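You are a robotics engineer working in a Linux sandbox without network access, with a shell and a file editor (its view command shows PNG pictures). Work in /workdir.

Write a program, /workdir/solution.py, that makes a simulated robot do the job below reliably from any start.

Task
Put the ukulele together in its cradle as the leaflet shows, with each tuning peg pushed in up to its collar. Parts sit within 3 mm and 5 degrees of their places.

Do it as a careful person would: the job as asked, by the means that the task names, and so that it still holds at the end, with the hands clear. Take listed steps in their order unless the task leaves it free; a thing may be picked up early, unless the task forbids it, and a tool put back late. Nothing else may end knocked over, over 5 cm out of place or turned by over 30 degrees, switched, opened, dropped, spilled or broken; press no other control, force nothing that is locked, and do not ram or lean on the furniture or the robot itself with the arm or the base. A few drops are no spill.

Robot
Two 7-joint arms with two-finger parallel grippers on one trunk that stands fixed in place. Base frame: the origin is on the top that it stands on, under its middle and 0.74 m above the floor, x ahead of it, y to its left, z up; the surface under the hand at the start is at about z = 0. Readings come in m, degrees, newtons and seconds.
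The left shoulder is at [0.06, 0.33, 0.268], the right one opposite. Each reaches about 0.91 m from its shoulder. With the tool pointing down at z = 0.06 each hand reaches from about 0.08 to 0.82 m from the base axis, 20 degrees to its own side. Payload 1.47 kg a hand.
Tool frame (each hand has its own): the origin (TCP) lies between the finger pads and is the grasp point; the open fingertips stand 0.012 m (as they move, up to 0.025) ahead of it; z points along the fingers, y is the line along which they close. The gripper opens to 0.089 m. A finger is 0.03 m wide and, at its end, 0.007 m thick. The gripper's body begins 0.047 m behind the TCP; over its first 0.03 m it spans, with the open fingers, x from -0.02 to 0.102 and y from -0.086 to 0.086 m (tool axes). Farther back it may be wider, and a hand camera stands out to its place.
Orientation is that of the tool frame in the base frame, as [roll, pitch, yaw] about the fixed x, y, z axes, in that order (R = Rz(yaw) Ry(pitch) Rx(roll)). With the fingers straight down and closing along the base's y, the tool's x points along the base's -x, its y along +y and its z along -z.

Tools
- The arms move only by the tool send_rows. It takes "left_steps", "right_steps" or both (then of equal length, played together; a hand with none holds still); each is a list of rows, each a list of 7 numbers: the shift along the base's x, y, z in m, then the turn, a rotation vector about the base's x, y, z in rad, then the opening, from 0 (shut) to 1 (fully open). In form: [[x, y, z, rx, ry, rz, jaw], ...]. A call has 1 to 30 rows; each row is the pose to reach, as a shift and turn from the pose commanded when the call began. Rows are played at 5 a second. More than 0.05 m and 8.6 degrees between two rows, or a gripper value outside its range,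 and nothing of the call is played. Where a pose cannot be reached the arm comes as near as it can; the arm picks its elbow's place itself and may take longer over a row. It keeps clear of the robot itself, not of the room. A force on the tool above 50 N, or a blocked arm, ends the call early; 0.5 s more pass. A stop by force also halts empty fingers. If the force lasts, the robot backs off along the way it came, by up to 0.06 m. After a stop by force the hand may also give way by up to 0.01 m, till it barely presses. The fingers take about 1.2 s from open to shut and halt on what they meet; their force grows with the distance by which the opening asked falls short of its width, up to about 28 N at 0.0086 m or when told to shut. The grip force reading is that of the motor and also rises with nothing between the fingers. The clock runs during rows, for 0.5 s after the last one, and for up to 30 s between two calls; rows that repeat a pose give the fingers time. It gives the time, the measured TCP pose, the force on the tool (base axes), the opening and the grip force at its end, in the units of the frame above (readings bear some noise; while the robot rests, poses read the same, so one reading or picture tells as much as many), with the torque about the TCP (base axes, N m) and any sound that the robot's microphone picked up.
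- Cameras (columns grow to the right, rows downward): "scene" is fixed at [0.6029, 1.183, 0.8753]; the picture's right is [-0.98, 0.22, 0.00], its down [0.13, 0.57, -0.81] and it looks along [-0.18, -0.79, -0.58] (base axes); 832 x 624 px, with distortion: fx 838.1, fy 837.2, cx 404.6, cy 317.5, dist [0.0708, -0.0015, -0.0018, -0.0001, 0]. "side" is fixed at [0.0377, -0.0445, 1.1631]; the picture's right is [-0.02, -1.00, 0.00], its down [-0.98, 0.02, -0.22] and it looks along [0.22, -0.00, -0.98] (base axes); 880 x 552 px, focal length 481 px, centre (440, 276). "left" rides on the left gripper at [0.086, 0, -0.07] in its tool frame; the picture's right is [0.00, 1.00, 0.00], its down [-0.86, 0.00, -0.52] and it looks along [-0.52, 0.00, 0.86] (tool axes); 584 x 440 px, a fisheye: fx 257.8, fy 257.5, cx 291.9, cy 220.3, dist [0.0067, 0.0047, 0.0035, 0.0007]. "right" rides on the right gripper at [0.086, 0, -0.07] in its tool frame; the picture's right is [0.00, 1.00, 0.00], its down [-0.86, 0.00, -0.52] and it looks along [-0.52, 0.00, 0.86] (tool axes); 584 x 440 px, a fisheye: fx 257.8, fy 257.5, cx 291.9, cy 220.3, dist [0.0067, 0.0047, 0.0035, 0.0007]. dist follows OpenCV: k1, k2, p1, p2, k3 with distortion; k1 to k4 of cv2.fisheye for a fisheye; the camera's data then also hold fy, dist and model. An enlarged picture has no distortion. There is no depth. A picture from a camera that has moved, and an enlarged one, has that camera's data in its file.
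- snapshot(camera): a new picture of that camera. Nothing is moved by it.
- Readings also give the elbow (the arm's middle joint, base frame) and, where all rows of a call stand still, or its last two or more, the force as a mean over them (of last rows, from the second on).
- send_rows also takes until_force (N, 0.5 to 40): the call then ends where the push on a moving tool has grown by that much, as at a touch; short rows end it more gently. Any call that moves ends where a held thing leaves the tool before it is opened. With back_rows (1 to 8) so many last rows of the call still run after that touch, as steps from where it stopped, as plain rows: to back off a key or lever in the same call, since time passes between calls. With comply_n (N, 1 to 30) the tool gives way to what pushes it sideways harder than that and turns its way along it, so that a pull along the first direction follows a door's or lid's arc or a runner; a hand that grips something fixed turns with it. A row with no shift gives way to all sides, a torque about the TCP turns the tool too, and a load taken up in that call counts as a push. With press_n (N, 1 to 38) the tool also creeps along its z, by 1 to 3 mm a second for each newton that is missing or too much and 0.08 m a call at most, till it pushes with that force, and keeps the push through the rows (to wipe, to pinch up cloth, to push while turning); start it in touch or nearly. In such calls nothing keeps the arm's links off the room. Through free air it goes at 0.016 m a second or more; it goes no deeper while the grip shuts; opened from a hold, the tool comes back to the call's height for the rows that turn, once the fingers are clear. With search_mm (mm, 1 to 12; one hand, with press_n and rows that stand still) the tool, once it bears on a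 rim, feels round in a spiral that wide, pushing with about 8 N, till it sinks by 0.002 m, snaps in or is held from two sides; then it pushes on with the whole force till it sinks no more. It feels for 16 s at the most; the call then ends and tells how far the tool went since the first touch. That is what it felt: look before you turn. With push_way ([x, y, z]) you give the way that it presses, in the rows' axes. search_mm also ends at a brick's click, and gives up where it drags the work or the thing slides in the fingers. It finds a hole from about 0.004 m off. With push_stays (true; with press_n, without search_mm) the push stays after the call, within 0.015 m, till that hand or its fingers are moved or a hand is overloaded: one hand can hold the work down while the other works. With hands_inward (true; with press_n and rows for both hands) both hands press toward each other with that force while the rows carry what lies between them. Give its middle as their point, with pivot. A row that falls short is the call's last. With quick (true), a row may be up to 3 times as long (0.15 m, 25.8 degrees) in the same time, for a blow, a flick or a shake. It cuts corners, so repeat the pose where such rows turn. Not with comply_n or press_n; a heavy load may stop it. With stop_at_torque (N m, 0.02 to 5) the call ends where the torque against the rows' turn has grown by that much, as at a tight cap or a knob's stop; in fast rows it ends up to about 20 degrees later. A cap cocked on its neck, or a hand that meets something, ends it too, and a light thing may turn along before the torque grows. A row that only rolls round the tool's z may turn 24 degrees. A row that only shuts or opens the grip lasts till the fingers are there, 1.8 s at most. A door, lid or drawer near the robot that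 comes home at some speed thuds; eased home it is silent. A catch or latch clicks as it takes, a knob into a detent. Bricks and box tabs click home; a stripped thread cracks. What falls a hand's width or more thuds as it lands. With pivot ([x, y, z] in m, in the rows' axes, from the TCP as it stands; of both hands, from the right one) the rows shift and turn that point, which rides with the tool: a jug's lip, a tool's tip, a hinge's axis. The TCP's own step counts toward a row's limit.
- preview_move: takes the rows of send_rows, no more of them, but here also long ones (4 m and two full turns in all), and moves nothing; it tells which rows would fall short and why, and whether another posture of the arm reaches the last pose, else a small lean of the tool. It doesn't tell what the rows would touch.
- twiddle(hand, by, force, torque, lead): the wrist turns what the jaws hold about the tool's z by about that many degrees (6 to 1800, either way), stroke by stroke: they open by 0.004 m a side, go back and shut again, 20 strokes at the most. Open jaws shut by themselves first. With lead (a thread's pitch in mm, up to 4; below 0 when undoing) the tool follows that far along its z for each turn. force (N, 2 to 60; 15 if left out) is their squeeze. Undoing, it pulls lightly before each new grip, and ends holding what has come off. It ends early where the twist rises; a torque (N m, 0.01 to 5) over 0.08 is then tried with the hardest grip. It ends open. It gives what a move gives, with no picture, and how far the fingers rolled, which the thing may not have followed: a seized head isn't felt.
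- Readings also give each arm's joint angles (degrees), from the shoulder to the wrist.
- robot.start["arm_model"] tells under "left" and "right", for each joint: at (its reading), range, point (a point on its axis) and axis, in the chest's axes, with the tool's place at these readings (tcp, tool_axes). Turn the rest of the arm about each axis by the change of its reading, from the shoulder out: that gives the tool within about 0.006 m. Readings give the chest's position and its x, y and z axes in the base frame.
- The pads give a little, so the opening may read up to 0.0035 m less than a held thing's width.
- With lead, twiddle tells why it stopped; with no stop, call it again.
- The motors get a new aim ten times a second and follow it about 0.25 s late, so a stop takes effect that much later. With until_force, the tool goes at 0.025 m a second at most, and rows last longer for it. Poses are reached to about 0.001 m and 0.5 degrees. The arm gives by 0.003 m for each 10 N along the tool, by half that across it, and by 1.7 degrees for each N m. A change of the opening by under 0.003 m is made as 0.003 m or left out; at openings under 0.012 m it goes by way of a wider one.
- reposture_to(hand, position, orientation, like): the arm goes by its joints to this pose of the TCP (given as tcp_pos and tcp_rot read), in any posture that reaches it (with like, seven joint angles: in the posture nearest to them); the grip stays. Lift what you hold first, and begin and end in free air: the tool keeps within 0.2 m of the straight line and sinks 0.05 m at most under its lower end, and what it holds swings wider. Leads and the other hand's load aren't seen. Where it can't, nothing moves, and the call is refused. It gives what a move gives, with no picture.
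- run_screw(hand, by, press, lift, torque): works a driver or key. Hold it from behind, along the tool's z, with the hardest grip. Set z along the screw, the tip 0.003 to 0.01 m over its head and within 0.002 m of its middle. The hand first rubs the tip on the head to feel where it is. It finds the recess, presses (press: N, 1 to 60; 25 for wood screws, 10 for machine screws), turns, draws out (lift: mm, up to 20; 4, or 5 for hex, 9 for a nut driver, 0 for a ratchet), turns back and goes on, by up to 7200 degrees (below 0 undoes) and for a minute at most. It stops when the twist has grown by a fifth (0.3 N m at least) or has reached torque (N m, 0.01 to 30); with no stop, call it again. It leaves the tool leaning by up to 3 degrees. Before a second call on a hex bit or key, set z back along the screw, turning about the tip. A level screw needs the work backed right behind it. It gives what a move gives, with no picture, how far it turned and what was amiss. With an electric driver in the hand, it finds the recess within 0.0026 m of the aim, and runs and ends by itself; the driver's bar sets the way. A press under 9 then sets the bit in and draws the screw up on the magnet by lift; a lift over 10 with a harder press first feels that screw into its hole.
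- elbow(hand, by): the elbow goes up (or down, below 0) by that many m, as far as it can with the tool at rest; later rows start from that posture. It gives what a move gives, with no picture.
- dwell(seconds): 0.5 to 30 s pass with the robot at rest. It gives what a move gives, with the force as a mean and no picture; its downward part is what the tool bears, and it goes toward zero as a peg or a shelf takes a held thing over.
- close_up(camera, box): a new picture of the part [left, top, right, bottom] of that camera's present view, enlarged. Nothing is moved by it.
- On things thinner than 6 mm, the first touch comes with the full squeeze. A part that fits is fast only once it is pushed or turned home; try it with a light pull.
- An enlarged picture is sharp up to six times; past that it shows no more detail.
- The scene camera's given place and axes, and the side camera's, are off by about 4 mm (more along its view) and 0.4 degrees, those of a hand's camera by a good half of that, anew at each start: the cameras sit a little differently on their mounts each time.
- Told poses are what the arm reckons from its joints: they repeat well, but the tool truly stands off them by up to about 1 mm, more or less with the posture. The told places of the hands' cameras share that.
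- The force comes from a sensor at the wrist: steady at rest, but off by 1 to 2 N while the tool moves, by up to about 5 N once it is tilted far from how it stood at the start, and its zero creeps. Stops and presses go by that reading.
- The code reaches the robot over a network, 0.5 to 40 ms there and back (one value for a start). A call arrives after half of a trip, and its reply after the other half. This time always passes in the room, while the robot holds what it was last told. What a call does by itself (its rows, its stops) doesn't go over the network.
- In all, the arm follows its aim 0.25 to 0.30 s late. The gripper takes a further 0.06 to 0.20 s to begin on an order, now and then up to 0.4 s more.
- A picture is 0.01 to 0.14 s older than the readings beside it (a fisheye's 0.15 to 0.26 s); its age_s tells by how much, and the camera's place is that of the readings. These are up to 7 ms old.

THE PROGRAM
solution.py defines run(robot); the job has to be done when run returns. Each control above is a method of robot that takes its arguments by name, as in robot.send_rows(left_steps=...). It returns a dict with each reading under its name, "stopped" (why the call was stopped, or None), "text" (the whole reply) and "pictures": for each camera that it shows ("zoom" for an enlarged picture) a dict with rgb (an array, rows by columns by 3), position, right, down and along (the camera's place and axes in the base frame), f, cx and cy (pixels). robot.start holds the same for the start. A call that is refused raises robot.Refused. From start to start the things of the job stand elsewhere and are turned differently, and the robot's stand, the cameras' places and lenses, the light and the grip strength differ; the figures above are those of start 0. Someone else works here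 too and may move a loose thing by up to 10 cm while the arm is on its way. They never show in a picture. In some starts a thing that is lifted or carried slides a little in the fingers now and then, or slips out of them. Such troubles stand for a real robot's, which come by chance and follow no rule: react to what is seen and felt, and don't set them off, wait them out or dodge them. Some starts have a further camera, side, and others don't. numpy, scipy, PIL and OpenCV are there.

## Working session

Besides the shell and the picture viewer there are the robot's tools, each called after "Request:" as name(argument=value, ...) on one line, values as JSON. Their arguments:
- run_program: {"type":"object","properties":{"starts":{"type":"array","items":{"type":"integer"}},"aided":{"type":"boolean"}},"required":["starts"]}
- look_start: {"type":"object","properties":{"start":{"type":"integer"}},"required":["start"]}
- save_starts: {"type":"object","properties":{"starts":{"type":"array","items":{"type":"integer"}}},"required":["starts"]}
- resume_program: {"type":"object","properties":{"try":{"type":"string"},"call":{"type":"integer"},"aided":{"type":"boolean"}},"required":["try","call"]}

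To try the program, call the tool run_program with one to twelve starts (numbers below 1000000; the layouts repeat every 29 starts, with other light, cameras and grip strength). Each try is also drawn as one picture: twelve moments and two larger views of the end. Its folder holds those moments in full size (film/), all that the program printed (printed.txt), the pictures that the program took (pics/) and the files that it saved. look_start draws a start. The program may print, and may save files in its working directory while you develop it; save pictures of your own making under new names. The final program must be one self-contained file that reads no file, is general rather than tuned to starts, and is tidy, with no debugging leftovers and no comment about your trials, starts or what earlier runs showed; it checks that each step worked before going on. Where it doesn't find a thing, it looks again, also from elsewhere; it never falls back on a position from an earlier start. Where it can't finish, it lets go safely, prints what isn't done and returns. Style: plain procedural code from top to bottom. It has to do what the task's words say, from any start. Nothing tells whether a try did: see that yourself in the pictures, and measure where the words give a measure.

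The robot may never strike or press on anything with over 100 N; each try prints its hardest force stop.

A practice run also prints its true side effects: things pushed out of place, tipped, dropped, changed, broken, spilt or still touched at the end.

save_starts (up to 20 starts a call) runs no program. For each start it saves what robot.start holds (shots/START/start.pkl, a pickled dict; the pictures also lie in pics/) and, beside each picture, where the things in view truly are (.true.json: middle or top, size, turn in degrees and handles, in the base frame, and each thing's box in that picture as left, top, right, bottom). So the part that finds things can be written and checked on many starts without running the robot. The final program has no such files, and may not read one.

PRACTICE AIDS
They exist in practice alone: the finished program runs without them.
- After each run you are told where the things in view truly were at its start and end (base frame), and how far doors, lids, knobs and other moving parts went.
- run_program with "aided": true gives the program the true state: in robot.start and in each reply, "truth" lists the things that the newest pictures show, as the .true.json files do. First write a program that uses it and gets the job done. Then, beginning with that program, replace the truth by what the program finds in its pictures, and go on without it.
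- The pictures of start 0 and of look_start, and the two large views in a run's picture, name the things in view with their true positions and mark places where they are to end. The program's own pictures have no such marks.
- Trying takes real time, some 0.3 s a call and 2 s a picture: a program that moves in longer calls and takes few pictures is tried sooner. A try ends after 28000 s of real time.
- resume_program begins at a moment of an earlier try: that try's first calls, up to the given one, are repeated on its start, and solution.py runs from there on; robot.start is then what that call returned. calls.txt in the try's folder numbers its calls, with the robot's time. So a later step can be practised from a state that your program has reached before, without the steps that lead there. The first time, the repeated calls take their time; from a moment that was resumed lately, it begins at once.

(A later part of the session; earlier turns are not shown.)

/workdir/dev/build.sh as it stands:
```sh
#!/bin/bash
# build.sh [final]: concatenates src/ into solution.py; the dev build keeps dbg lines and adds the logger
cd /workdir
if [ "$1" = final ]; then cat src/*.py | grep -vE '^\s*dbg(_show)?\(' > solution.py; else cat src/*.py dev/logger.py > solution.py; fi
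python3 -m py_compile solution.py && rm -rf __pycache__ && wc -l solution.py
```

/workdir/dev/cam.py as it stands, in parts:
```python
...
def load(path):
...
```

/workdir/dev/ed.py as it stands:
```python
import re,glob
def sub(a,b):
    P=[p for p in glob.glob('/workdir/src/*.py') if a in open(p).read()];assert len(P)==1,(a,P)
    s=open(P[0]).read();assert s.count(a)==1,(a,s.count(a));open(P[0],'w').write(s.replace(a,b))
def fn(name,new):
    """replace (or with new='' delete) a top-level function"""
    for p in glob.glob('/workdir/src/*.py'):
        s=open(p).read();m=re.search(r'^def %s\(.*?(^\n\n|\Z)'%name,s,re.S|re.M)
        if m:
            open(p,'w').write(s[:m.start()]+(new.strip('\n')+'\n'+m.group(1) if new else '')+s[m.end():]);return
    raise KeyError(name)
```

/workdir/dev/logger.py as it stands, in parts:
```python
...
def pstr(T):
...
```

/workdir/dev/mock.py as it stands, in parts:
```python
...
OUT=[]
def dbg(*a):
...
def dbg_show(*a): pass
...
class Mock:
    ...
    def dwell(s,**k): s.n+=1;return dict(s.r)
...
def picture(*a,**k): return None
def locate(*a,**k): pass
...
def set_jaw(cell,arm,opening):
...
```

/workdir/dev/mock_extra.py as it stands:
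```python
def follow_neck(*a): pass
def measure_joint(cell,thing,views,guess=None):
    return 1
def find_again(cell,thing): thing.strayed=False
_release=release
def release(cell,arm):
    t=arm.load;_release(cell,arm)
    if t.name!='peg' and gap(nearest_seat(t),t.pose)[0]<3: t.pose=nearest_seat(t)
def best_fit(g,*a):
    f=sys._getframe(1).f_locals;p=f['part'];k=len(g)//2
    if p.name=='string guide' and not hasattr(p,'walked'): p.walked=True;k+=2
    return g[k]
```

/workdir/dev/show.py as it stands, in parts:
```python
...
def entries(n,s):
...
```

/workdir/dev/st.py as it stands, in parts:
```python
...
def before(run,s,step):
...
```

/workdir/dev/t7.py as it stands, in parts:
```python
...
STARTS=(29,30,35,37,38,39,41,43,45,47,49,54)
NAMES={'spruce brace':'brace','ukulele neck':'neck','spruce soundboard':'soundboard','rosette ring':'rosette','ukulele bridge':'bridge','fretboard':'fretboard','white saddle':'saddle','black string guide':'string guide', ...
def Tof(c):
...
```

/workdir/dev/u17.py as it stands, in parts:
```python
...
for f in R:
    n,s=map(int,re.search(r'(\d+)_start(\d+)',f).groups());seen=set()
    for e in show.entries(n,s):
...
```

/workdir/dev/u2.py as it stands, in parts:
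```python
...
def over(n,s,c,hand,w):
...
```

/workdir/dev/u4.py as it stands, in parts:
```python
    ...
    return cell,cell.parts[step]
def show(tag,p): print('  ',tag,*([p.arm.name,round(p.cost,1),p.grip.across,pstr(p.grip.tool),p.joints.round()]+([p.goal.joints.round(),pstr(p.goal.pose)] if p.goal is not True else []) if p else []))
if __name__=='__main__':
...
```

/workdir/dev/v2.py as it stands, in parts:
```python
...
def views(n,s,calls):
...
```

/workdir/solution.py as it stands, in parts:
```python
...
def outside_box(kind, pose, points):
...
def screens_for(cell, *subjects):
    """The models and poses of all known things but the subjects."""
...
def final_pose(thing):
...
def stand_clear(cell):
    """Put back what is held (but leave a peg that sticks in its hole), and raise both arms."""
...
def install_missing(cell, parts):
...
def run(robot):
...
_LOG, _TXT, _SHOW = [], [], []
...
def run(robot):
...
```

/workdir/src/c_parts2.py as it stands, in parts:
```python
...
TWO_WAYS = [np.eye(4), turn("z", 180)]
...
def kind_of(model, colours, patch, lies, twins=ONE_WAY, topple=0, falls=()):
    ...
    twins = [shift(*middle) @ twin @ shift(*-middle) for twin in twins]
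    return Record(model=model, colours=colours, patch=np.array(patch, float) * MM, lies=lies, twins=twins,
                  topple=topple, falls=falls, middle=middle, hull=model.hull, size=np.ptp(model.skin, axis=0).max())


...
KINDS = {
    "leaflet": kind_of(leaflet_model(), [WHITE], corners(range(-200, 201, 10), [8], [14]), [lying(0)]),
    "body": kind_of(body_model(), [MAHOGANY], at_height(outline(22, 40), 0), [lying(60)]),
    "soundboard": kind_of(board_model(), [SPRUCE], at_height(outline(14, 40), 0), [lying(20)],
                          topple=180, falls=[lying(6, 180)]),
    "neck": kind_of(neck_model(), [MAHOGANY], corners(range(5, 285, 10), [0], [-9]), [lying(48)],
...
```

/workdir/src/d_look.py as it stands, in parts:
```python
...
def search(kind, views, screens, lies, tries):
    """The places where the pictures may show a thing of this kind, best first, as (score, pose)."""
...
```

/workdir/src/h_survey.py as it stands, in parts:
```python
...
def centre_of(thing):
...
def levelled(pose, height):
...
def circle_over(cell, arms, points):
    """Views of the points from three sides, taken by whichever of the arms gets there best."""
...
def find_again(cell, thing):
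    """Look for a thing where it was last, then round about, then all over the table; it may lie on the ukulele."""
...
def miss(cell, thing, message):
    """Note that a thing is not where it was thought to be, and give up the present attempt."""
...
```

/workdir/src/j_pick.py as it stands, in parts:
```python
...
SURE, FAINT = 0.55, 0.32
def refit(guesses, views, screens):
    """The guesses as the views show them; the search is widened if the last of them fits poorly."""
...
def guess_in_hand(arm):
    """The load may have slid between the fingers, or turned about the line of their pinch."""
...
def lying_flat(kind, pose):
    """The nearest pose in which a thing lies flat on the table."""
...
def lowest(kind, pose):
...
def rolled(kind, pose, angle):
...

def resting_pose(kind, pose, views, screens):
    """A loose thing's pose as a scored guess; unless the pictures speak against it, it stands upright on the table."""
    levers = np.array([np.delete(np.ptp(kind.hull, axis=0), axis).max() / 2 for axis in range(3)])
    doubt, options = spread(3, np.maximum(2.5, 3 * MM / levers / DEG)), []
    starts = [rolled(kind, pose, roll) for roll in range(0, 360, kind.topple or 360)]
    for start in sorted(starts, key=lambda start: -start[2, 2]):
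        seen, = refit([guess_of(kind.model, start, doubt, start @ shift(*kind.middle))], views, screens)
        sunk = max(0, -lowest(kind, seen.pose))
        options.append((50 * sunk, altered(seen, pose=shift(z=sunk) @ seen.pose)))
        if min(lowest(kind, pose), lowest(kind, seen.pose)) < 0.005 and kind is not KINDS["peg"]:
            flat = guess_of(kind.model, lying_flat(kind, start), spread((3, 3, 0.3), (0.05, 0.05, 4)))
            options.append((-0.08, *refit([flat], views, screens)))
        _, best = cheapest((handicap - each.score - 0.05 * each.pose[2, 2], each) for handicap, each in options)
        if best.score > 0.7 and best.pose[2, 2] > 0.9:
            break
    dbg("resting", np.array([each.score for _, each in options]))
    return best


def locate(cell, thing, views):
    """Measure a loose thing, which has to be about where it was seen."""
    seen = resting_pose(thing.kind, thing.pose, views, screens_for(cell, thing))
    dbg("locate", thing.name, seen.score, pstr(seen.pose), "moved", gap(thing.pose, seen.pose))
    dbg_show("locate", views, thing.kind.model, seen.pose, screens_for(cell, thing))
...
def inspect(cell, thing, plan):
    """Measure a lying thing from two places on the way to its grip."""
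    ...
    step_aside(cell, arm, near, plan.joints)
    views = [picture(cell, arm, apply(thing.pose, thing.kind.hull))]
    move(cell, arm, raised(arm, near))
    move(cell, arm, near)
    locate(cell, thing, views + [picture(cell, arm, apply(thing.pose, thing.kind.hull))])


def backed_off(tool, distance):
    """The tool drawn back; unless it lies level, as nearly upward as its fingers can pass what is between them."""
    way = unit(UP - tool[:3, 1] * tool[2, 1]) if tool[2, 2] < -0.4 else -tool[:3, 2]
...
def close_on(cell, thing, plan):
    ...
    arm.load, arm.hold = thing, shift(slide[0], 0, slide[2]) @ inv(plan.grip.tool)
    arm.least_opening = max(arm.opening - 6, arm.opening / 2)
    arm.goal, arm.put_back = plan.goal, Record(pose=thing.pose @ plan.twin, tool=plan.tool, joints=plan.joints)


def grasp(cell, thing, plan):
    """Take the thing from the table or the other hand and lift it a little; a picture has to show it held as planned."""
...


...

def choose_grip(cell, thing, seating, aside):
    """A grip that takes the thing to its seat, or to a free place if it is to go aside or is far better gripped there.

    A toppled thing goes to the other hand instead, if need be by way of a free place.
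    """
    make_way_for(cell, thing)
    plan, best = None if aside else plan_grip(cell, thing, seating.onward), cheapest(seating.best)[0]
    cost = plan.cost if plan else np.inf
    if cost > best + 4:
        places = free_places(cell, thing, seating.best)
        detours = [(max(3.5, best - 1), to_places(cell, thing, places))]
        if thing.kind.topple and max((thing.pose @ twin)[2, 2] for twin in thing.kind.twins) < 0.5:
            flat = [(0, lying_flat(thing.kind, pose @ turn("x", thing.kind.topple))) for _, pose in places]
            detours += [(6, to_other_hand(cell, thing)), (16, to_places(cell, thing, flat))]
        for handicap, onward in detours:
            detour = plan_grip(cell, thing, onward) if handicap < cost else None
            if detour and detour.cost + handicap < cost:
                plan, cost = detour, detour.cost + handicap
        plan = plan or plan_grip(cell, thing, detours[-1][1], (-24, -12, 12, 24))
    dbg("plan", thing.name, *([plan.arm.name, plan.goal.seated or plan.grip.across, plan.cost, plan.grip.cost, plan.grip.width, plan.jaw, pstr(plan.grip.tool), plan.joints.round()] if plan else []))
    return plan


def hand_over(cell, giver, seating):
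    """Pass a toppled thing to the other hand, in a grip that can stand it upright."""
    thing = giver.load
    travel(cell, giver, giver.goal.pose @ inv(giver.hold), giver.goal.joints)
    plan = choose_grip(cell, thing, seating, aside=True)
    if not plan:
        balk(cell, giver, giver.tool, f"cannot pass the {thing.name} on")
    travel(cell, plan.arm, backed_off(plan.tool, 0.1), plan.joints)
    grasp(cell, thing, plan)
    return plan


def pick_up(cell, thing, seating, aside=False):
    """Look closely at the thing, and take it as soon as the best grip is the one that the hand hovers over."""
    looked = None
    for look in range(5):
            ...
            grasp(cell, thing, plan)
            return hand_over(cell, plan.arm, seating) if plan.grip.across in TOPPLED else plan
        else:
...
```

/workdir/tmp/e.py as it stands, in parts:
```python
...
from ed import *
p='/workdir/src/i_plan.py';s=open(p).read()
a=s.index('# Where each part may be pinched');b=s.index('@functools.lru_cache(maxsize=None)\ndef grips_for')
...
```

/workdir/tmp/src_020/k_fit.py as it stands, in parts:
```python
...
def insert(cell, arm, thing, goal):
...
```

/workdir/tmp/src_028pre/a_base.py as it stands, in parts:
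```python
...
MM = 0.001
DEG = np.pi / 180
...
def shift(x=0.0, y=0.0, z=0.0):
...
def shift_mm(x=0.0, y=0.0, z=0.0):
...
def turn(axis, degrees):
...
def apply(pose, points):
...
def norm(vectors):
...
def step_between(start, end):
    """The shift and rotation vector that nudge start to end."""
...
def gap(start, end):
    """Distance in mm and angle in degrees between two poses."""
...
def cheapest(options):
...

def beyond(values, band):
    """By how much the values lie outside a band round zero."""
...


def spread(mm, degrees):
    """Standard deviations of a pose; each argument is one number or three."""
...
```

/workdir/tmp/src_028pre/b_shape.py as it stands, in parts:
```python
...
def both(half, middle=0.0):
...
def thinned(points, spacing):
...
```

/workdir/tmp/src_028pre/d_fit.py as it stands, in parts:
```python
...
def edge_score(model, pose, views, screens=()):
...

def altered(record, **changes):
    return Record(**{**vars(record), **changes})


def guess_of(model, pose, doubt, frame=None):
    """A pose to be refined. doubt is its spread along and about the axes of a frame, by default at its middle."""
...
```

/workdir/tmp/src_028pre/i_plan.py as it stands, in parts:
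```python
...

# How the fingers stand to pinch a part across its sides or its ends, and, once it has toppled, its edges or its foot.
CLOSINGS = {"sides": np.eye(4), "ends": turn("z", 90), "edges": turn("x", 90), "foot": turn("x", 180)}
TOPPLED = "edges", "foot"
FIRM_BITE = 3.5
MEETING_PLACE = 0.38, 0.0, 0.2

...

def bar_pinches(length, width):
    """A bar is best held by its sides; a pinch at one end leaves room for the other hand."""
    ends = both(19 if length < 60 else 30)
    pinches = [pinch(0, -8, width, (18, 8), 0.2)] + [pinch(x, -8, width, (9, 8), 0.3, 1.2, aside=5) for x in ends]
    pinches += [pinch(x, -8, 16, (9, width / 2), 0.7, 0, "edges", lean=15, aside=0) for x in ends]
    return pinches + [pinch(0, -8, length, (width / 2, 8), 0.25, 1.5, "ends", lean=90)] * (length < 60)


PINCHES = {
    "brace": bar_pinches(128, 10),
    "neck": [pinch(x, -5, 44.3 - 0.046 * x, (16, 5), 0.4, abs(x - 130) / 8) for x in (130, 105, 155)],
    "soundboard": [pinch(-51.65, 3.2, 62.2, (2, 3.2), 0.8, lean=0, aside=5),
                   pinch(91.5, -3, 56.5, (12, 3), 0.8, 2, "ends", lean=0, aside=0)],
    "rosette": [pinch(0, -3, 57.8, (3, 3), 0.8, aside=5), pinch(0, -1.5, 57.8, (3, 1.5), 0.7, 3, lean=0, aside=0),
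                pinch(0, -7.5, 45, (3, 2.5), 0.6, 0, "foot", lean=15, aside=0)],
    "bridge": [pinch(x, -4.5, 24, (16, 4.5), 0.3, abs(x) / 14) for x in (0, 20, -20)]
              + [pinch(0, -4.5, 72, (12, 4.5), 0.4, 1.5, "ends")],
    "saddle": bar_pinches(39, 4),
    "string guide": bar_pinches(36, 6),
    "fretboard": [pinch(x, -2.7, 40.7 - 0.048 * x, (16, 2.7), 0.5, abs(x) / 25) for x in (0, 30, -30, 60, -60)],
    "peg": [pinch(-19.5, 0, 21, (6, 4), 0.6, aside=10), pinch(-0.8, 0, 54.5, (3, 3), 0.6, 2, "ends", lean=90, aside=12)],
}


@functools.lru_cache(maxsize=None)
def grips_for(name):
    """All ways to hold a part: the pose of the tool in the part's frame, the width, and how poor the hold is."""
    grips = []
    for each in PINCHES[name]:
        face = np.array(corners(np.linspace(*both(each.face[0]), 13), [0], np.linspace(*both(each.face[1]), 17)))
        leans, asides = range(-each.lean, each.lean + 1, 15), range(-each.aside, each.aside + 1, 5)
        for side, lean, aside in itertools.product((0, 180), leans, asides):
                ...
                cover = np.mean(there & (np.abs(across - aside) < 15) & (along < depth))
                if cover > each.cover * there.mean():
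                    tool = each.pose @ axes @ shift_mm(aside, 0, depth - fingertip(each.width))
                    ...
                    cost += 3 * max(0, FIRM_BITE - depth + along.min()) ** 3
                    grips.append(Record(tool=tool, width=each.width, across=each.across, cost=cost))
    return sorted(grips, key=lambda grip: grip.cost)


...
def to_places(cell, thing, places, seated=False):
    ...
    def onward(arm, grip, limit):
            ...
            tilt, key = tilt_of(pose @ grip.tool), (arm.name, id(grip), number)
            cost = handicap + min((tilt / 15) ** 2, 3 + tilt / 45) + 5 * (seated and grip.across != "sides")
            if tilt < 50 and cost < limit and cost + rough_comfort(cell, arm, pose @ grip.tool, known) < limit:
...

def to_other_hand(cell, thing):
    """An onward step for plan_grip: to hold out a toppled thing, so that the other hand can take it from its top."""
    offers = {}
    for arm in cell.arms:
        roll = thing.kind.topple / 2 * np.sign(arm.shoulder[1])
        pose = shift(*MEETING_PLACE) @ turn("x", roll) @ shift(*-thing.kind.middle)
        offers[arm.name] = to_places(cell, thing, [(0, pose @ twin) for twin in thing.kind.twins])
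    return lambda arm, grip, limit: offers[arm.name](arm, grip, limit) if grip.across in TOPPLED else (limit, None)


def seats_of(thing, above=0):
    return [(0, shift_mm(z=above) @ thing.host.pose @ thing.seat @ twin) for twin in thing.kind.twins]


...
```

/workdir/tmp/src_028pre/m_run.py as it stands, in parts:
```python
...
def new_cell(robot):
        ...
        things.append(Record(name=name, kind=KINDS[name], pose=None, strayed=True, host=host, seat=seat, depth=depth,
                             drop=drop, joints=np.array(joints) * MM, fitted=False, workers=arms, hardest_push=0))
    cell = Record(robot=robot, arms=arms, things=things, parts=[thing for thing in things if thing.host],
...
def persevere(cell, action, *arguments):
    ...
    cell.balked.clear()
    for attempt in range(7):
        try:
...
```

```bash
cd /workdir/dev; cat > v5.py <<'E'
# upright and flipped scores on logged locates
from t7 import *
import show,re,time
R=sorted(glob.glob('/workdir/runs/02[3467]_start*/show.pkl'))[int(sys.argv[1])::2]
out=[]
for f in R:
    n,s=map(int,re.search(r'(\d+)_start(\d+)',f).groups());seen=set()
    for e in show.entries(n,s):
        if e.tag=='locate' and e.name in('neck','soundboard','fretboard','bridge','rosette'):
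            K=KINDS[e.name];key=e.name,*np.round(apply(e.pose,K.middle)*50)
            if key in seen: continue
            seen.add(key);V=e.views();r=[]
            for roll in (0,180):
                P=rolled(K,e.pose,roll);g,=refit([guess_of(K.model,P,spread(3,3),P@shift(*K.middle))],V,e.screens);r.append(g)
            mk_=edge_score(altered(K.model,weight=K.model.weight*(norm(K.model.lighter)>0)),r[0].pose,V,e.screens)
            out.append((e.name,n,s,e.call,r[0].score,r[1].score,mk_,e.pose[2,2]))
pickle.dump(out,open('/workdir/tmp/flip%s.pkl'%sys.argv[1],'wb'))
E
(timeout 550 python v5.py 0 & timeout 550 python v5.py 1; wait); python - <<'E'
import pickle,numpy as np
O=sum([pickle.load(open('/workdir/tmp/flip%d.pkl'%i,'rb')) for i in (0,1)],[])
for n in('neck','soundboard','fretboard','bridge','rosette'):
    A=[o for o in O if o[0]==n];a=np.array([o[4:] for o in A])
    print(n,len(A),'up',np.percentile(a[:,0],[0,10,50,100]).round(2),'flip-up',np.percentile(a[:,1]-a[:,0],[0,50,90,100]).round(2),'marks',np.percentile(a[:,2],[0,10,50]).round(2))
    for o in A:
        if o[4]<.72 and o[5]-o[4]>0: print('    ',o[1:4],np.round(o[4:],2))
E
```

```text
neck 35 up [0.44 0.76 0.82 0.85] flip-up [-0.1  -0.06 -0.03  0.3 ] marks [0. 0. 0.]
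     (27, 208, 462) [0.44 0.74 0.   1.  ]
soundboard 38 up [0.68 0.8  0.85 0.9 ] flip-up [-0.2  -0.07 -0.02  0.11] marks [0.68 0.82 0.87]
     (24, 167, 276) [0.68 0.79 0.68 1.  ]
fretboard 29 up [0.33 0.74 0.8  0.85] flip-up [-0.11 -0.06 -0.03  0.33] marks [0.14 0.75 0.82]
     (27, 230, 999) [0.33 0.66 0.14 0.98]
bridge 39 up [0.59 0.63 0.74 0.83] flip-up [-0.04  0.    0.02  0.07] marks [0.46 0.61 0.71]
     (24, 171, 436) [0.65 0.66 0.61 1.  ]
     (26, 179, 441) [0.63 0.65 0.64 1.  ]
     (26, 196, 273) [0.68 0.7  0.6  1.  ]
     (23, 129, 302) [0.7  0.71 0.68 1.  ]
     (23, 143, 345) [0.7  0.78 0.46 0.89]
     (24, 154, 448) [0.63 0.64 0.69 1.  ]
     (24, 170, 403) [0.71 0.75 0.66 1.  ]
rosette 62 up [0.59 0.77 0.88 0.94] flip-up [-0.45 -0.31 -0.21 -0.01] marks [0.   0.79 0.94]
numpy/_core/fromnumeric.py:3860: RuntimeWarning: Mean of empty slice.
  return _methods._mean(a, axis=axis, dtype=dtype,
numpy/_core/_methods.py:136: RuntimeWarning: invalid value encountered in divide
  ret = um.true_divide(
```

```bash
cd /workdir/dev; cat > v6.py <<'E'
from t7 import *
import show,re,time
R=sorted(glob.glob('/workdir/runs/02[3467]_start*/show.pkl'));out={}
def marks(m):
    below=m.point[np.minimum(m.first[:,2],m.second[:,2])<-.9]
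    return altered(m,weight=m.weight*(norm(m.lighter)>0)*(KDTree(below[:,:2]).query(m.point[:,:2])[0]>1.5*MM))
MK={n:marks(KINDS[n].model) for n in('soundboard','fretboard','bridge','rosette')}
for f in R:
    n,s=map(int,re.search(r'(\d+)_start(\d+)',f).groups());seen=set()
    for e in show.entries(n,s):
        if e.tag in('locate','closer') and e.name in MK:
            K=KINDS[e.name];key=e.name,e.tag,*np.round(apply(e.pose,K.middle)*50)
            if key in seen: continue
            seen.add(key);V=e.views();sc=edge_score(K.model,e.pose,V,e.screens)
            if sc>.5 and e.pose[2,2]>0: out.setdefault(e.name,[]).append((edge_score(MK[e.name],e.pose,V,e.screens),edge_score(MK[e.name],e.pose@shift_mm(0,7.5) if e.name=='bridge' else e.pose@shift_mm(5,5),V,e.screens),sc,n,s,e.call))
for k,A in out.items():
    a=np.array(A);print(k,len(a),np.percentile(a[:,0],[0,10,50]).round(2),'plain',np.percentile(a[:,1],[50,90,100]).round(2),np.round(sorted(A)[:2],2).tolist())
E
python v6.py 2>&1 | grep -v Warn
```

```text
  return _methods._mean(a, axis=axis, dtype=dtype,
  ret = um.true_divide(
bridge 39 [0.46 0.67 0.77] plain [0.06 0.13 0.15] [[0.46, 0.02, 0.7, 23.0, 143.0, 345.0], [0.58, 0.03, 0.54, 23.0, 117.0, 318.0]]
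soundboard 33 [0.46 0.69 0.94] plain [0.11 0.14 0.14] [[0.46, 0.14, 0.51, 26.0, 190.0, 387.0], [0.49, 0.12, 0.53, 24.0, 167.0, 276.0]]
rosette 62 [0.61 0.78 0.92] plain [0.19 0.25 0.28] [[0.61, 0.17, 0.58, 23.0, 116.0, 259.0], [0.66, 0.24, 0.64, 27.0, 211.0, 403.0]]
fretboard 29 [0.74 0.8  0.89] plain [0.04 0.07 0.1 ] [[0.74, 0.04, 0.72, 24.0, 167.0, 529.0], [0.79, 0.04, 0.73, 27.0, 223.0, 751.0]]
```

```bash
cd /workdir/dev; cat > e1.py <<'E'
from ed import *
sub('''    return Record(model=model, colours=colours, patch''','''    underside = model.point[np.minimum(model.first[:, 2], model.second[:, 2]) < -0.9]
    on_top_only = cdist(model.point[:, :2], underside[:, :2]).min(axis=1, initial=1) > 1.5 * MM
    markings = altered(model, weight=model.weight * norm(model.lighter) * on_top_only)
    return Record(model=model, markings=markings, colours=colours, patch''')
fn('resting_pose','''
def resting_pose(kind, pose, views, screens):
    """A loose thing's pose as a scored guess; unless the pictures speak against it, it stands upright on the table."""
    levers = np.array([np.delete(np.ptp(kind.hull, axis=0), axis).max() / 2 for axis in range(3)])
    doubt, options = spread(3, np.maximum(2.5, 3 * MM / levers / DEG)), []
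    starts = [rolled(kind, pose, roll) for roll in range(0, 360, kind.topple or 360)]

    def consider(seen, handicap):
        marked = edge_score(kind.markings, seen.pose, views, screens) or FAINT
        options.append((handicap - seen.score - 0.05 * seen.pose[2, 2] - np.clip(marked - FAINT, *both(0.15)), seen))

    for start in sorted(starts, key=lambda start: -start[2, 2]):
        seen, = refit([guess_of(kind.model, start, doubt, start @ shift(*kind.middle))], views, screens)
        consider(seen, 50 * max(0, -lowest(kind, seen.pose)))
        if min(lowest(kind, pose), lowest(kind, seen.pose)) < 0.005 and kind is not KINDS["peg"]:
            flat = guess_of(kind.model, lying_flat(kind, start), spread((3, 3, 0.3), (0.05, 0.05, 4)))
            consider(*refit([flat], views, screens), -0.08)
        cost, best = cheapest(options)
        if cost < -0.8 and best.pose[2, 2] > 0.9:
            break
    dbg("resting", np.array([each.score for _, each in options]))
    return altered(best, pose=shift(z=max(0, -lowest(kind, best.pose))) @ best.pose)
''')
# pinches
sub('''# How the fingers stand to pinch a part across its sides or its ends, and, once it has toppled, its edges or its foot.
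CLOSINGS = {"sides": np.eye(4), "ends": turn("z", 90), "edges": turn("x", 90), "foot": turn("x", 180)}
TOPPLED = "edges", "foot"
FIRM_BITE = 3.5
''','''FIRM_BITE, FINGER_LENGTH = 3.5, 38
''')
fn('pinch','''
def pinch(x, z, width, face, cover, handicap=0.0, ends=False, roll=0, lean=45, aside=15):
    """A place to pinch a part (mm, degrees) across its sides or its ends, from above once it has toppled by roll.

    Given are the half length and half height of the faces there, the least share of them
    that the fingers must cover, and how far the fingers may lean and stand aside.
    """
    return Record(pose=shift_mm(x, 0, z) @ turn("x", roll) @ turn("z", 90 * ends), width=width, face=face, cover=cover,
                  handicap=handicap, makeshift=ends or handicap > 3.5, toppled=bool(roll),
                  lean=min(lean, 15) if roll else lean, aside=0 if roll else aside)
''')
fn('bar_pinches','''
def bar_pinches(length, width):
    """A bar is best held by its sides; a pinch at one end leaves room for the other hand."""
    pinches = [pinch(0, -8, width, (18, 8), 0.2)]
    for x in both(19 if length < 60 else 30):
        pinches += [pinch(x, -8, width, (9, 8), 0.3, 1.2, aside=5), pinch(x, -8, width, (9, 8), 0.5, roll=180),
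                    pinch(x, -8, 16, (9, width / 2), 0.7, roll=90)]
    return pinches + [pinch(0, -8, length, (width / 2, 8), 0.25, 1.5, ends=True, lean=90)] * (length < 60)
''')
import re
p='/workdir/src/i_plan.py';s=open(p).read()
a=s.index('PINCHES = {');b=s.index('@functools',a)
s=s[:a]+'''PINCHES = {
    "brace": bar_pinches(128, 10),
    "neck": [*(pinch(x, -5, 44.3 - 0.046 * x, (16, 5), 0.4, abs(x - 130) / 8) for x in (130, 105, 155)),
             pinch(208, -15.4, 56.1, (16, 9), 0.6, 4, lean=15, aside=0), pinch(208, -15.4, 56.1, (16, 9), 0.6, roll=180),
             *(pinch(208, -15.4, 18.2, (16, 28), 0.2, roll=roll) for roll in (90, 270))],
    "soundboard": [pinch(-51.65, 3.2, 62.2, (2, 3.2), 0.8, lean=0, aside=5),
                   pinch(91.5, -3, 56.5, (12, 3), 0.8, 2, ends=True, lean=0, aside=0),
                   pinch(91.5, -1.3, 56.5, (12, 2), 0.6, ends=True, roll=180, lean=0)],
    "rosette": [pinch(0, -3, 57.8, (3, 3), 0.8, aside=5), pinch(0, -1.5, 57.8, (3, 1.5), 0.7, 3, lean=0, aside=0),
                pinch(0, -7.5, 45, (3, 2.5), 0.6, roll=180)],
    "bridge": [*(pinch(x, -4.5, 24, (16, 4.5), 0.3, abs(x) / 14) for x in (0, 20, -20)),
               *(pinch(0, -4.5, 72, (12, 4.5), 0.4, 1.5, ends=True, roll=roll) for roll in (0, 180)),
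               *(pinch(x, -4.5, 24, (12, 4.5), 0.4, roll=180) for x in both(24)),
               *(pinch(x, -4.5, 9, (12, 12), 0.3, roll=90) for x in both(24))],
    "saddle": bar_pinches(39, 4),
    "string guide": bar_pinches(36, 6),
    "fretboard": [*(pinch(x, -2.7, 40.7 - 0.048 * x, (16, 2.7), 0.5, abs(x) / 25) for x in (0, 30, -30, 60, -60)),
                  *(pinch(x, -2.7, 40.7 - 0.048 * x, (16, 2.7), 0.5, abs(x) / 20 - 2, roll=180) for x in (40, -40, 75, -75))],
    "peg": [pinch(-19.5, 0, 21, (6, 4), 0.6, aside=10), pinch(-0.8, 0, 54.5, (3, 3), 0.6, 2, ends=True, lean=90, aside=12)],
}


'''+s[b:]
open(p,'w').write(s)
sub('''                if cover > each.cover * there.mean():''','''                if cover > each.cover * there.mean() and depth - along.min() < FINGER_LENGTH:''')
sub('''Record(tool=tool, width=each.width, across=each.across, cost=cost)''','''altered(each, tool=tool, cost=cost)''')
sub('''5 * (seated and grip.across != "sides")''','''5 * (seated and grip.makeshift)''')
fn('to_other_hand','''
def to_other_hand(cell, thing):
    """An onward step for plan_grip: to hold out a toppled thing, so that the other hand can take it from its top."""
    offers, taking = {}, grips_for(thing.name)[0]
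    for arm in cell.arms:
        places = []
        for roll, heading in itertools.product((45, 90), (0, 180)):
            pose = shift(*MEETING_PLACE) @ turn("x", roll * np.sign(arm.shoulder[1])) @ turn("z", heading)
            cost = min(best_posture(cell, other_arm(cell, arm), pose @ side @ POINTING_DOWN)[0] for side in TWO_WAYS)
            places += [(cost / 3, pose @ shift(*-thing.kind.middle) @ twin) for twin in thing.kind.twins[:len(thing.kind.twins) // 2 or 1]]
        offers[arm.name] = to_places(cell, thing, places)
    return lambda arm, grip, limit: offers[arm.name](arm, grip, limit) if grip.toppled else (limit, None)
'''.replace("offers, taking = {}, grips_for(thing.name)[0]","offers = {}"))
sub('''plan.goal.seated or plan.grip.across''','''plan.goal.seated or ("toppled" if plan.grip.toppled else "detour")''')
sub('''if plan.grip.across in TOPPLED else plan''','''if plan.grip.toppled else plan''')
E
python e1.py; grep -n "across" ../src/[i-m]*.py | cut -c1-140; sed -i 's/p.grip.across/p.grip.toppled/' u4.py; grep -n "flat" ../src/j_pick.py | cut -c1-160; cat fromshow.py | cut -c1-200 | head -30
```

```text
../src/i_plan.py:8:    """A place to pinch a part (mm, degrees) across its sides or its ends, from above once it has toppled by roll.
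../src/i_plan.py:58:            across, _, along = apply(inv(axes), face).T
../src/i_plan.py:61:                cover = np.mean(there & (np.abs(across - aside) < 15) & (along < depth))
30:def lying_flat(kind, pose):
31:    """The nearest pose in which a thing lies flat on the table."""
60:            flat = guess_of(kind.model, lying_flat(kind, start), spread((3, 3, 0.3), (0.05, 0.05, 4)))
61:            consider(*refit([flat], views, screens), -0.08)
195:            flat = [(0, lying_flat(thing.kind, pose @ turn("x", thing.kind.topple))) for _, pose in places]
196:            detours += [(6, to_other_hand(cell, thing)), (16, to_places(cell, thing, flat))]
# fromshow.py run start call: prints python that rebuilds a cell from show.pkl (for experiments with resume_program)
import sys,pickle,numpy as np,re
n,s,c=map(int,sys.argv[1:4]);d='/workdir/runs/%03d_start%d/'%(n,s)
L=pickle.load(open(d+'log.pkl','rb'));E=[e for e in pickle.load(open(d+'show.pkl','rb')) if e[0]==c]
T=[(e[3],e[4].tolist()) for e in E[::-1]]+[(a,p.tolist()) for a,p in E[0][5] if a!='cradle']
txt=open(d+'dbg.txt').read();num=lambda t:list(map(float,re.findall(r'-?[\d.]+',t)))
M={h:num(re.search('calibrated %s \\S+ (\\[.*?\\]\\[.*?\\])'%h,txt).group(1)) for h in('left','right')}
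print(f'''

def old_cell(robot):
    robot.start = dict(robot.start, arm_model={L[0][2]['arm_model']!r}); robot.start.update(robot.dwell(seconds=0.5)); robot.start['chest position'] = {L[0][2]['chest position']!r}
    cell = new_cell(robot); cell.near, cell.far = np.reshape({num(re.search('table (.*)',txt).group(1))}, (2, 2))
    for arm in cell.arms: arm.mount = nudged(np.eye(4), np.array({M!r}[arm.name]) * spread(1, 1))
    for name, pose in {T!r}:
        t = next(t for t in cell.things if t.name == name and t.strayed); t.pose, t.strayed = np.array(pose), False
    return cell
''')
print('resume call',c-sum('refused' in x[2] for x in L[:c+1]),file=sys.stderr)
```

```bash
cd /workdir/dev; cat > e1.py <<'E'
from ed import *
fn('to_other_hand','''
def to_other_hand(cell, thing):
    """An onward step for plan_grip: to hold out a toppled thing, so that the other hand can take it from its top."""
    offers = {}
    for arm in cell.arms:
        places = []
        for roll, heading in itertools.product((45, 90), range(0, 360, 360 // max(2, len(thing.kind.twins)))):
            pose = shift(*MEETING_PLACE) @ turn("x", roll * np.sign(arm.shoulder[1])) @ turn("z", heading)
            taking = min(best_posture(cell, other_arm(cell, arm), pose @ side @ POINTING_DOWN)[0] for side in TWO_WAYS)
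            places.append((taking / 3, pose @ shift(*-thing.kind.middle)))
        offers[arm.name] = to_places(cell, thing, places)
    return lambda arm, grip, limit: offers[arm.name](arm, grip, limit) if grip.toppled else (limit, None)
''')
fn('choose_grip','''
def choose_grip(cell, thing, seating, aside):
    """A grip that takes the thing to its seat, or to a free place if it is to go aside or is far better gripped there.

    A large thing may go back to where it lay first. A toppled one goes to the other hand, if need be by way of a free place.
    """
    make_way_for(cell, thing)
    plan, best, kind = None if aside else plan_grip(cell, thing, seating.onward), cheapest(seating.best)[0], thing.kind
    cost = plan.cost if plan else np.inf
    if cost > best + 4:
        places = free_places(cell, thing, seating.best)
        back = [(0, pose) for pose in thing.taken_from[:1] if kind.size > 0.19 and max(gap(pose, thing.pose)) > 20]
        detours = [(max(3.5, best - 1), to_places(cell, thing, back + places))]
        if kind.topple and thing.pose[2, 2] < 0.5:
            flat = [(0, lying_flat(kind, pose @ turn("x", roll))) for roll in range(kind.topple, 360, kind.topple) for _, pose in places]
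            detours += [(6, to_other_hand(cell, thing)), (16, to_places(cell, thing, flat))]
        for handicap, onward in detours:
            detour = plan_grip(cell, thing, onward) if handicap < cost else None
            if detour and detour.cost + handicap < cost:
                plan, cost = detour, detour.cost + handicap
        plan = plan or plan_grip(cell, thing, detours[-1][1], (-24, -12, 12, 24))
    dbg("plan", thing.name, *([plan.arm.name, plan.goal.seated or ("toppled" if plan.grip.toppled else "detour"), plan.cost, plan.grip.cost, plan.grip.width, plan.jaw, pstr(plan.grip.tool), plan.joints.round()] if plan else []))
    return plan
''')
fn('hand_over','''
def hand_over(cell, giver, seating):
    """Pass a toppled thing to the other hand, in a grip that can stand it upright."""
    thing = giver.load
    travel(cell, giver, giver.goal.pose @ inv(giver.hold), giver.goal.joints)
    plan = choose_grip(cell, thing, seating, aside=True)
    if not plan:
        balk(cell, giver, giver.tool, f"cannot pass the {thing.name} on")
    travel(cell, plan.arm, backed_off(plan.tool, 0.1), plan.joints)
    if sight_load(cell, giver, [plan.arm, giver]) < FAINT:
        raise RuntimeError(f"the {thing.name} cannot be made out in the fingers")
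    plan.tool = thing.pose @ plan.twin @ plan.grip.tool
    grasp(cell, thing, plan)
    return plan
''')
sub('''    views = [picture(cell, arm, apply(thing.pose, thing.kind.hull))]
    held, = refit([guess_in_hand(arm)], views, ())
    dbg("held", held.score, step_between(arm.hold, inv(arm.tool) @ held.pose) / spread(1, 1))
    dbg_show("held", views, held.model, held.pose, [])
    if held.score > FAINT:
        arm.hold = inv(arm.tool) @ held.pose
    if plan.goal.seated and (held.score < FAINT or gap(thing.pose, held.pose)[1] > 10):
''','''    planned, score = arm.hold, sight_load(cell, arm, [arm])
    if plan.goal.seated and (score < FAINT or gap(planned, arm.hold)[1] > 10):
''')
sub('''def grasp(cell, thing, plan):''','''def sight_load(cell, arm, lookers):
    """Measure how the arm's load sits in its fingers; gives its edge score."""
    views = [picture(cell, each, apply(arm.load.pose, arm.load.kind.hull)) for each in lookers]
    held, = refit([guess_in_hand(arm)], views, ())
    dbg("held", held.score, step_between(arm.hold, inv(arm.tool) @ held.pose) / spread(1, 1))
    dbg_show("held", views, held.model, held.pose, [])
    if held.score > FAINT:
        arm.load.pose, arm.hold = held.pose, inv(arm.tool) @ held.pose
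    return held.score


def grasp(cell, thing, plan):''')
sub('''    arm.least_opening = max(arm.opening - 6, arm.opening / 2)
''','''    arm.least_opening = max(arm.opening - 6, arm.opening / 2)
    thing.taken_from.append(thing.pose)
''')
sub('''fitted=False, workers=arms, hardest_push=0))''','''fitted=False, workers=arms, hardest_push=0,
                             taken_from=[]))''')
fn('pick_up','''
def drag_clear(cell, thing):
    """Slide a thing that is hemmed in toward the open table, under the shut fingertips."""
    skin, obstacles = apply(thing.pose, thing.kind.model.skin), obstacles_near(cell, thing, thing.pose)
    beside = KDTree(obstacles[np.abs(obstacles[:, 2] - skin[:, 2].min() - 0.04) < 0.038, :2])
    foot, bare, ways, presses = thinned(skin[:, :2], 5 * MM), KDTree(cell.bare[:, :2]), [], []
    for way in [0.03 * turn("z", heading)[:3, 0] for heading in range(0, 360, 15)]:
        passed = np.vstack([foot + share * way[:2] for share in (0.25, 0.5, 1, 1.5)])
        ways.append((np.mean(np.exp(-beside.query(passed)[0] / 0.01) + 20 * bare.query(passed)[0]), way))
    _, way = cheapest(ways)
    for arm, along, heading in itertools.product(cell.arms, (0, -0.2, 0.2), range(0, 360, 45)):
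        spot = centre_of(thing) + along * thing.kind.size * thing.pose[:3, 0]
        top = skin[norm((skin - spot)[:, :2]) < 0.02, 2].max()
        tool = levelled(shift(*spot - thing.pose[:3, 3]) @ thing.pose, top + fingertip(0) * MM) @ looking(0, 0, 0, heading)
        strain, joints = comfort(cell, arm, tool)
        near = max(crowding(cell, obstacles, shift(*share * way) @ tool, 0, 0) for share in (0, 0.5, 1))
        presses.append((strain + near + 10 * abs(along) + 0.5 * (heading % 180 > 0), arm, tool, joints))
    cost, arm, tool, joints = cheapest(presses)
    dbg("drag", thing.name, arm.name, cost, way / MM, pstr(tool))
    if cost == np.inf or skin[:, 2].min() > 0.02:
        miss(cell, thing, f"there is no grip on the {thing.name}")
    park(cell, other_arm(cell, arm))
    set_jaw(cell, arm, 0)
    travel(cell, arm, shift(z=0.02) @ tool, joints)
    glide(cell, arm, shift(z=-0.005) @ tool, 1, until_force=3)
    glide(cell, arm, shift(*way) @ arm.aim, 1.2, press_n=4, push_way=[0, 0, -1])
    dbg("dragged", arm.force, pstr(arm.tool))
    move(cell, arm, shift(z=0.03) @ arm.tool, 5)
    thing.pose, thing.strayed = shift(*way) @ thing.pose, True
    find_again(cell, thing)


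def pick_up(cell, thing, seating, aside=False):
    """Look closely at the thing, and take it as soon as the best grip is the one that the hand hovers over."""
    looked = None
    for look in range(6):
        plan = choose_grip(cell, thing, seating, aside)
        if not plan and look:
            drag_clear(cell, thing)
        elif not plan:
            locate(cell, thing, circle_over(cell, cell.arms, apply(thing.pose, thing.kind.hull)))
        elif looked and plan.arm is looked.arm and max(np.divide(gap(plan.tool, looked.tool), (40, 20))) < 1:
            grasp(cell, thing, plan)
            return hand_over(cell, plan.arm, seating) if plan.goal.pose[2, 3] > SAFE_HEIGHT else plan
        else:
            inspect(cell, thing, plan)
        looked = plan
    miss(cell, thing, f"there is no grip on the {thing.name}")
''')
sub('for attempt in range(7):','for attempt in range(10):')
E
python e1.py; grep -n "def altered" -A3 ../src/*.py | head -4
python - <<'E'
import sys;sys.path.insert(0,'/workdir/dev')
from ed import *
fn('altered','')
sub('''def beyond(values, band):''','''def altered(record, **changes):
    return Record(**{**vars(record), **changes})


def beyond(values, band):''')
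E
cat > u20.py <<'E'
# mock recovery of dropped parts: u20.py case...
import sys;W=[a for a in sys.argv[1:] if a[0]!='-']
from st import *
import mock
def go(tag,cell,t,pose):
    for p in cell.parts: p.workers=cell.arms
    t.taken_from=[t.pose];t.pose=pose;t.strayed=False;mock.OUT.clear();t0=time.time();r='ok'
    try: persevere(cell,install,t)
    except RuntimeError as e: r='FAIL '+str(e)
    print(tag,r,f'{time.time()-t0:.0f}s',' '.join(k for k,_ in itertools.groupby(mock.OUT))[:300],flush=True)
def P(p,e):
    T=shift_mm(*p);T[:3,:3]=Rotation.from_euler('xyz',e,degrees=True).as_matrix();return T
if __name__=='__main__':
  for w in W:
    if w=='208': go(w,*before(27,208,1),P([243.65,64.09,14.33],[167.98,2.87,-80.87]))
    if w=='230': go(w,*before(27,230,7),P([421.39,126.28,8.06],[166.9,-1.64,-97.11]))
    if w=='223': go(w,*before(27,223,7),P([394,85,5.4],[0,0,-89]))
E
(timeout 500 python u20.py 208 & timeout 500 python u20.py 230 223; wait) 2>&1 | tail -20
```

```text
../src/d_fit.py:102:def altered(record, **changes):
../src/d_fit.py-103-    return Record(**{**vars(record), **changes})
../src/d_fit.py-104-
../src/d_fit.py-105-
230 ok 17s fre:r*t7 fre:l*d6 fre:r3
208 ok 19s nec:l*t6 nec:r*d8 nec:l2
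223 ok 10s <plan fretboard> fre:l4
```

```bash
cd /workdir/dev; cat > resume.py <<'E'
# resume.py run start call [steps]: dev build that restores the cell of that moment and does so many more steps
import sys,pickle,base64,zlib,subprocess,numpy as np
n,s,c=map(int,sys.argv[1:4]);steps=int(sys.argv[4]) if len(sys.argv)>4 else 1;d='/workdir/runs/%03d_start%d/'%(n,s)
L=pickle.load(open(d+'log.pkl','rb'));S=pickle.load(open(d+'states.pkl','rb'));k=max(x for x in S if x<=c);z=pickle.loads(S[k])
nf=sum(bool(t.get('fitted')) for t in z['things']);z0=next(y for y in (pickle.loads(S[x]) for x in sorted(S)) if sum(bool(t.get('fitted')) for t in y['things'])==nf)
z['first']=next(t['pose'] for t in z0['things'] if t.get('fitted') is False or t.get('fitted') is np.False_);z['start']={k:L[0][2][k] for k in('arm_model','chest position')}
subprocess.run(['/workdir/dev/build.sh'])
open('/workdir/solution.py','a').write(f'''

_Z = _pk.loads(__import__('zlib').decompress(__import__('base64').b64decode({base64.b64encode(zlib.compress(pickle.dumps(z)))!r})))
_new_cell, _assemble = new_cell, assemble


def new_cell(robot):
    robot.start = dict(robot.dwell(seconds=0.5), **_Z['start']); _LOG[0][2].update(_Z['start'])
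    cell = _new_cell(robot)
    for t, d in zip(cell.things + cell.arms, _Z['things'] + _Z['arms']): vars(t).update(d)
    vars(cell).update(_Z['cell']); cell.bare = np.round(cell.bare.astype(float), 2)
    for a in cell.arms: a.aim, a.jaw = a.tool, a.opening
    p = next(p for p in cell.parts if not p.fitted); p.taken_from, p.strayed = [_Z['first']], True
    return cell


def survey(cell): pass


def assemble(cell):
    stand_clear(cell)
    if {steps}: install_missing(cell, [p for p in cell.parts if not p.fitted][:{steps}])
    else: _assemble(cell)
''')
print('resume call',c-sum('refused' in x[2] for x in L[:c+1]),'state',k)
E
cat > u21.py <<'E'
# random flat drops: u21.py seed count [names]
from u20 import *
rng=np.random.default_rng(int(W[0]))
STEP={'brace':0,'neck':1,'soundboard':2,'rosette':3,'bridge':4,'saddle':5,'string guide':6,'fretboard':7,'peg':8}
RUNS=[(27,s) for s in(204,209,211,217,225)]
drags=[0];_d=drag_clear
def drag_clear(c,t): drags[0]+=1;mock.OUT.append('DRAG');_d(c,t)
mock.drag_clear=drag_clear
for i in range(int(W[1])):
    name=rng.choice([w.replace('_',' ') for w in W[2:]] or list(STEP));r=RUNS[rng.integers(len(RUNS))];cell,t=before(*r,STEP[name]+(rng.integers(4) if name=='peg' else 0));K=t.kind
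    O=np.vstack([apply(p,m.skin) for m,p in screens_for(cell,t)]+[cell.stand.skin]);B=KDTree(cell.bare[:,:2])
    for _ in range(3000):
        u=rng.random();c=centre_of(t)*u+(1-u)*apply(final_pose(t),K.middle)+rng.normal(0,.05,3);roll=rng.choice(range(0,360,K.topple or 360));yaw=rng.uniform(0,360)
        pose=lying_flat(K,shift(*c)@turn('z',yaw)@turn('x',roll)@shift(*-K.middle));sk=apply(pose,thinned(K.model.skin,.004))
        b=apply(inv(cell.things[1].pose),c);plate=-.135<b[0]<.128 and abs(b[1])<.096
        if plate: pose=shift(z=.007)@pose;sk[:,2]+=.007
        if outside_box(K,pose,O[O[:,2]>.0075*plate]).min()>0 and (plate or B.query(sk[:,:2])[0].max()<.02) and not(plate and abs(b[1])<.055 and abs(b[0])<.12): break
    else: continue
    go(f'{W[0]}.{i} {r[1]} {name} {(apply(pose,K.middle)/MM).round().tolist()} yaw {yaw:.0f} roll {roll}',cell,t,pose)
E
nohup python u21.py 1 70 > ../tmp/drop1.txt 2>&1 &
python resume.py 27 223 660; grep -E "^\[(64[0-9]|6[56][0-9])\]" ../runs/027_start223/dbg.txt | cut -c1-160 | head; sed -n 645,662p ../runs/027_start223/calls.txt | cut -c1-70
```

```text
2432 solution.py
resume call 658 state 649
[642] grasped 41.0 40.7 [-1.2 0.9 0.6]
[644] held 0.77 [-0.19 -0.58 0.56 0.12 -0.07 0.03]
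[646] SAYS heard: thud
[646] SAYS stopped (left hand): the held thing left the tool
[646] TROUBLE the fretboard slipped out of the fingers @ install/install/bring_to_seat/step_aside/travel/fly/swing/take_readings
[661] still there? 0.15 [4.03 6.96]
[661] found fretboard [(0.73, [394.0, 85.0, 4.0]), (0.34, [393.0, 74.0, 18.0]), (0.31, [394.0, 54.0, 14.0])]
[661] plan fretboard
645 1102.4 s reposture_to
646 1103.4 s dwell
647 1105.7 s send_rows
648 1108.8 s reposture_to
649 1109.9 s dwell
650 1111.0 s send_rows
651 1111.0 s close_up
652 1114.1 s reposture_to
653 1115.1 s dwell
654 1116.2 s send_rows
655 1116.2 s close_up
656 1118.8 s reposture_to
657 1119.8 s dwell
658 1120.9 s send_rows
659 1120.9 s close_up
660 1133.0 s reposture_to
661 1134.0 s dwell
662 1135.2 s send_rows
```

Request:
resume_program(try="027_start223", call=647, aided=true)

```text
start 223: the program ran to its end; ended at 1695 s after 257 calls; force stops 0; side effects: none; picture: runs/028_start223/film.png
truly, at the start (base frame, m): spruce brace middle [0.295, -0.19, 0.008], turned 71.0 degrees; ukulele neck middle [0.245, -0.036, 0.019], turned 175.0 degrees; spruce soundboard middle [0.37, 0.416, 0.022], turned 28.0 degrees; rosette ring middle [0.49, -0.372, 0.006], turned 100.0 degrees; ukulele bridge middle [0.451, -0.042, 0.005], turned -124.0 degrees; fretboard middle [0.43, 0.159, 0.017], turned -90.0 degrees; white saddle middle [0.3, -0.293, 0.008], turned -3.0 degrees; black string guide middle [0.011, -0.088, 0.008], turned 118.0 degrees; tuning peg middle [0.264, -0.382, 0.02], turned -90.0 degrees; tuning peg middle [0.347, -0.402, 0.011], turned -90.0 degrees; tuning peg middle [0.264, -0.438, 0.02], turned -90.0 degrees; tuning peg middle [0.344, -0.438, 0.02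], turned -90.0 degrees; leaflet middle [0.613, -0.002, 0.133], turned -90.0 degrees; ukulele body middle [0.27, 0.13, 0.034], turned -90.0 degrees
truly, at the end (base frame, m): spruce brace middle [0.27, 0.151, 0.052], turned 90.0 degrees; ukulele neck middle [0.27, -0.126, 0.044], turned -90.0 degrees; spruce soundboard middle [0.27, 0.132, 0.062], turned -90.0 degrees; rosette ring middle [0.27, 0.087, 0.061], turned -63.0 degrees; ukulele bridge middle [0.271, 0.184, 0.068], turned 90.0 degrees; fretboard middle [0.394, 0.086, 0.003], turned -92.0 degrees; white saddle middle [0.27, 0.185, 0.074], turned -90.0 degrees; black string guide middle [0.27, -0.165, 0.065], turned -90.0 degrees; tuning peg middle [0.264, -0.382, 0.02], turned -90.0 degrees; tuning peg middle [0.347, -0.402, 0.011], turned -90.0 degrees; tuning peg middle [0.264, -0.438, 0.02], turned -90.0 degrees; tuning peg middle [0.344, -0.438, 0.02], turned -90.0 degrees
Stopped, because the left arm did not arrive: None. Not fitted: fretboard, peg, peg, peg, peg
```

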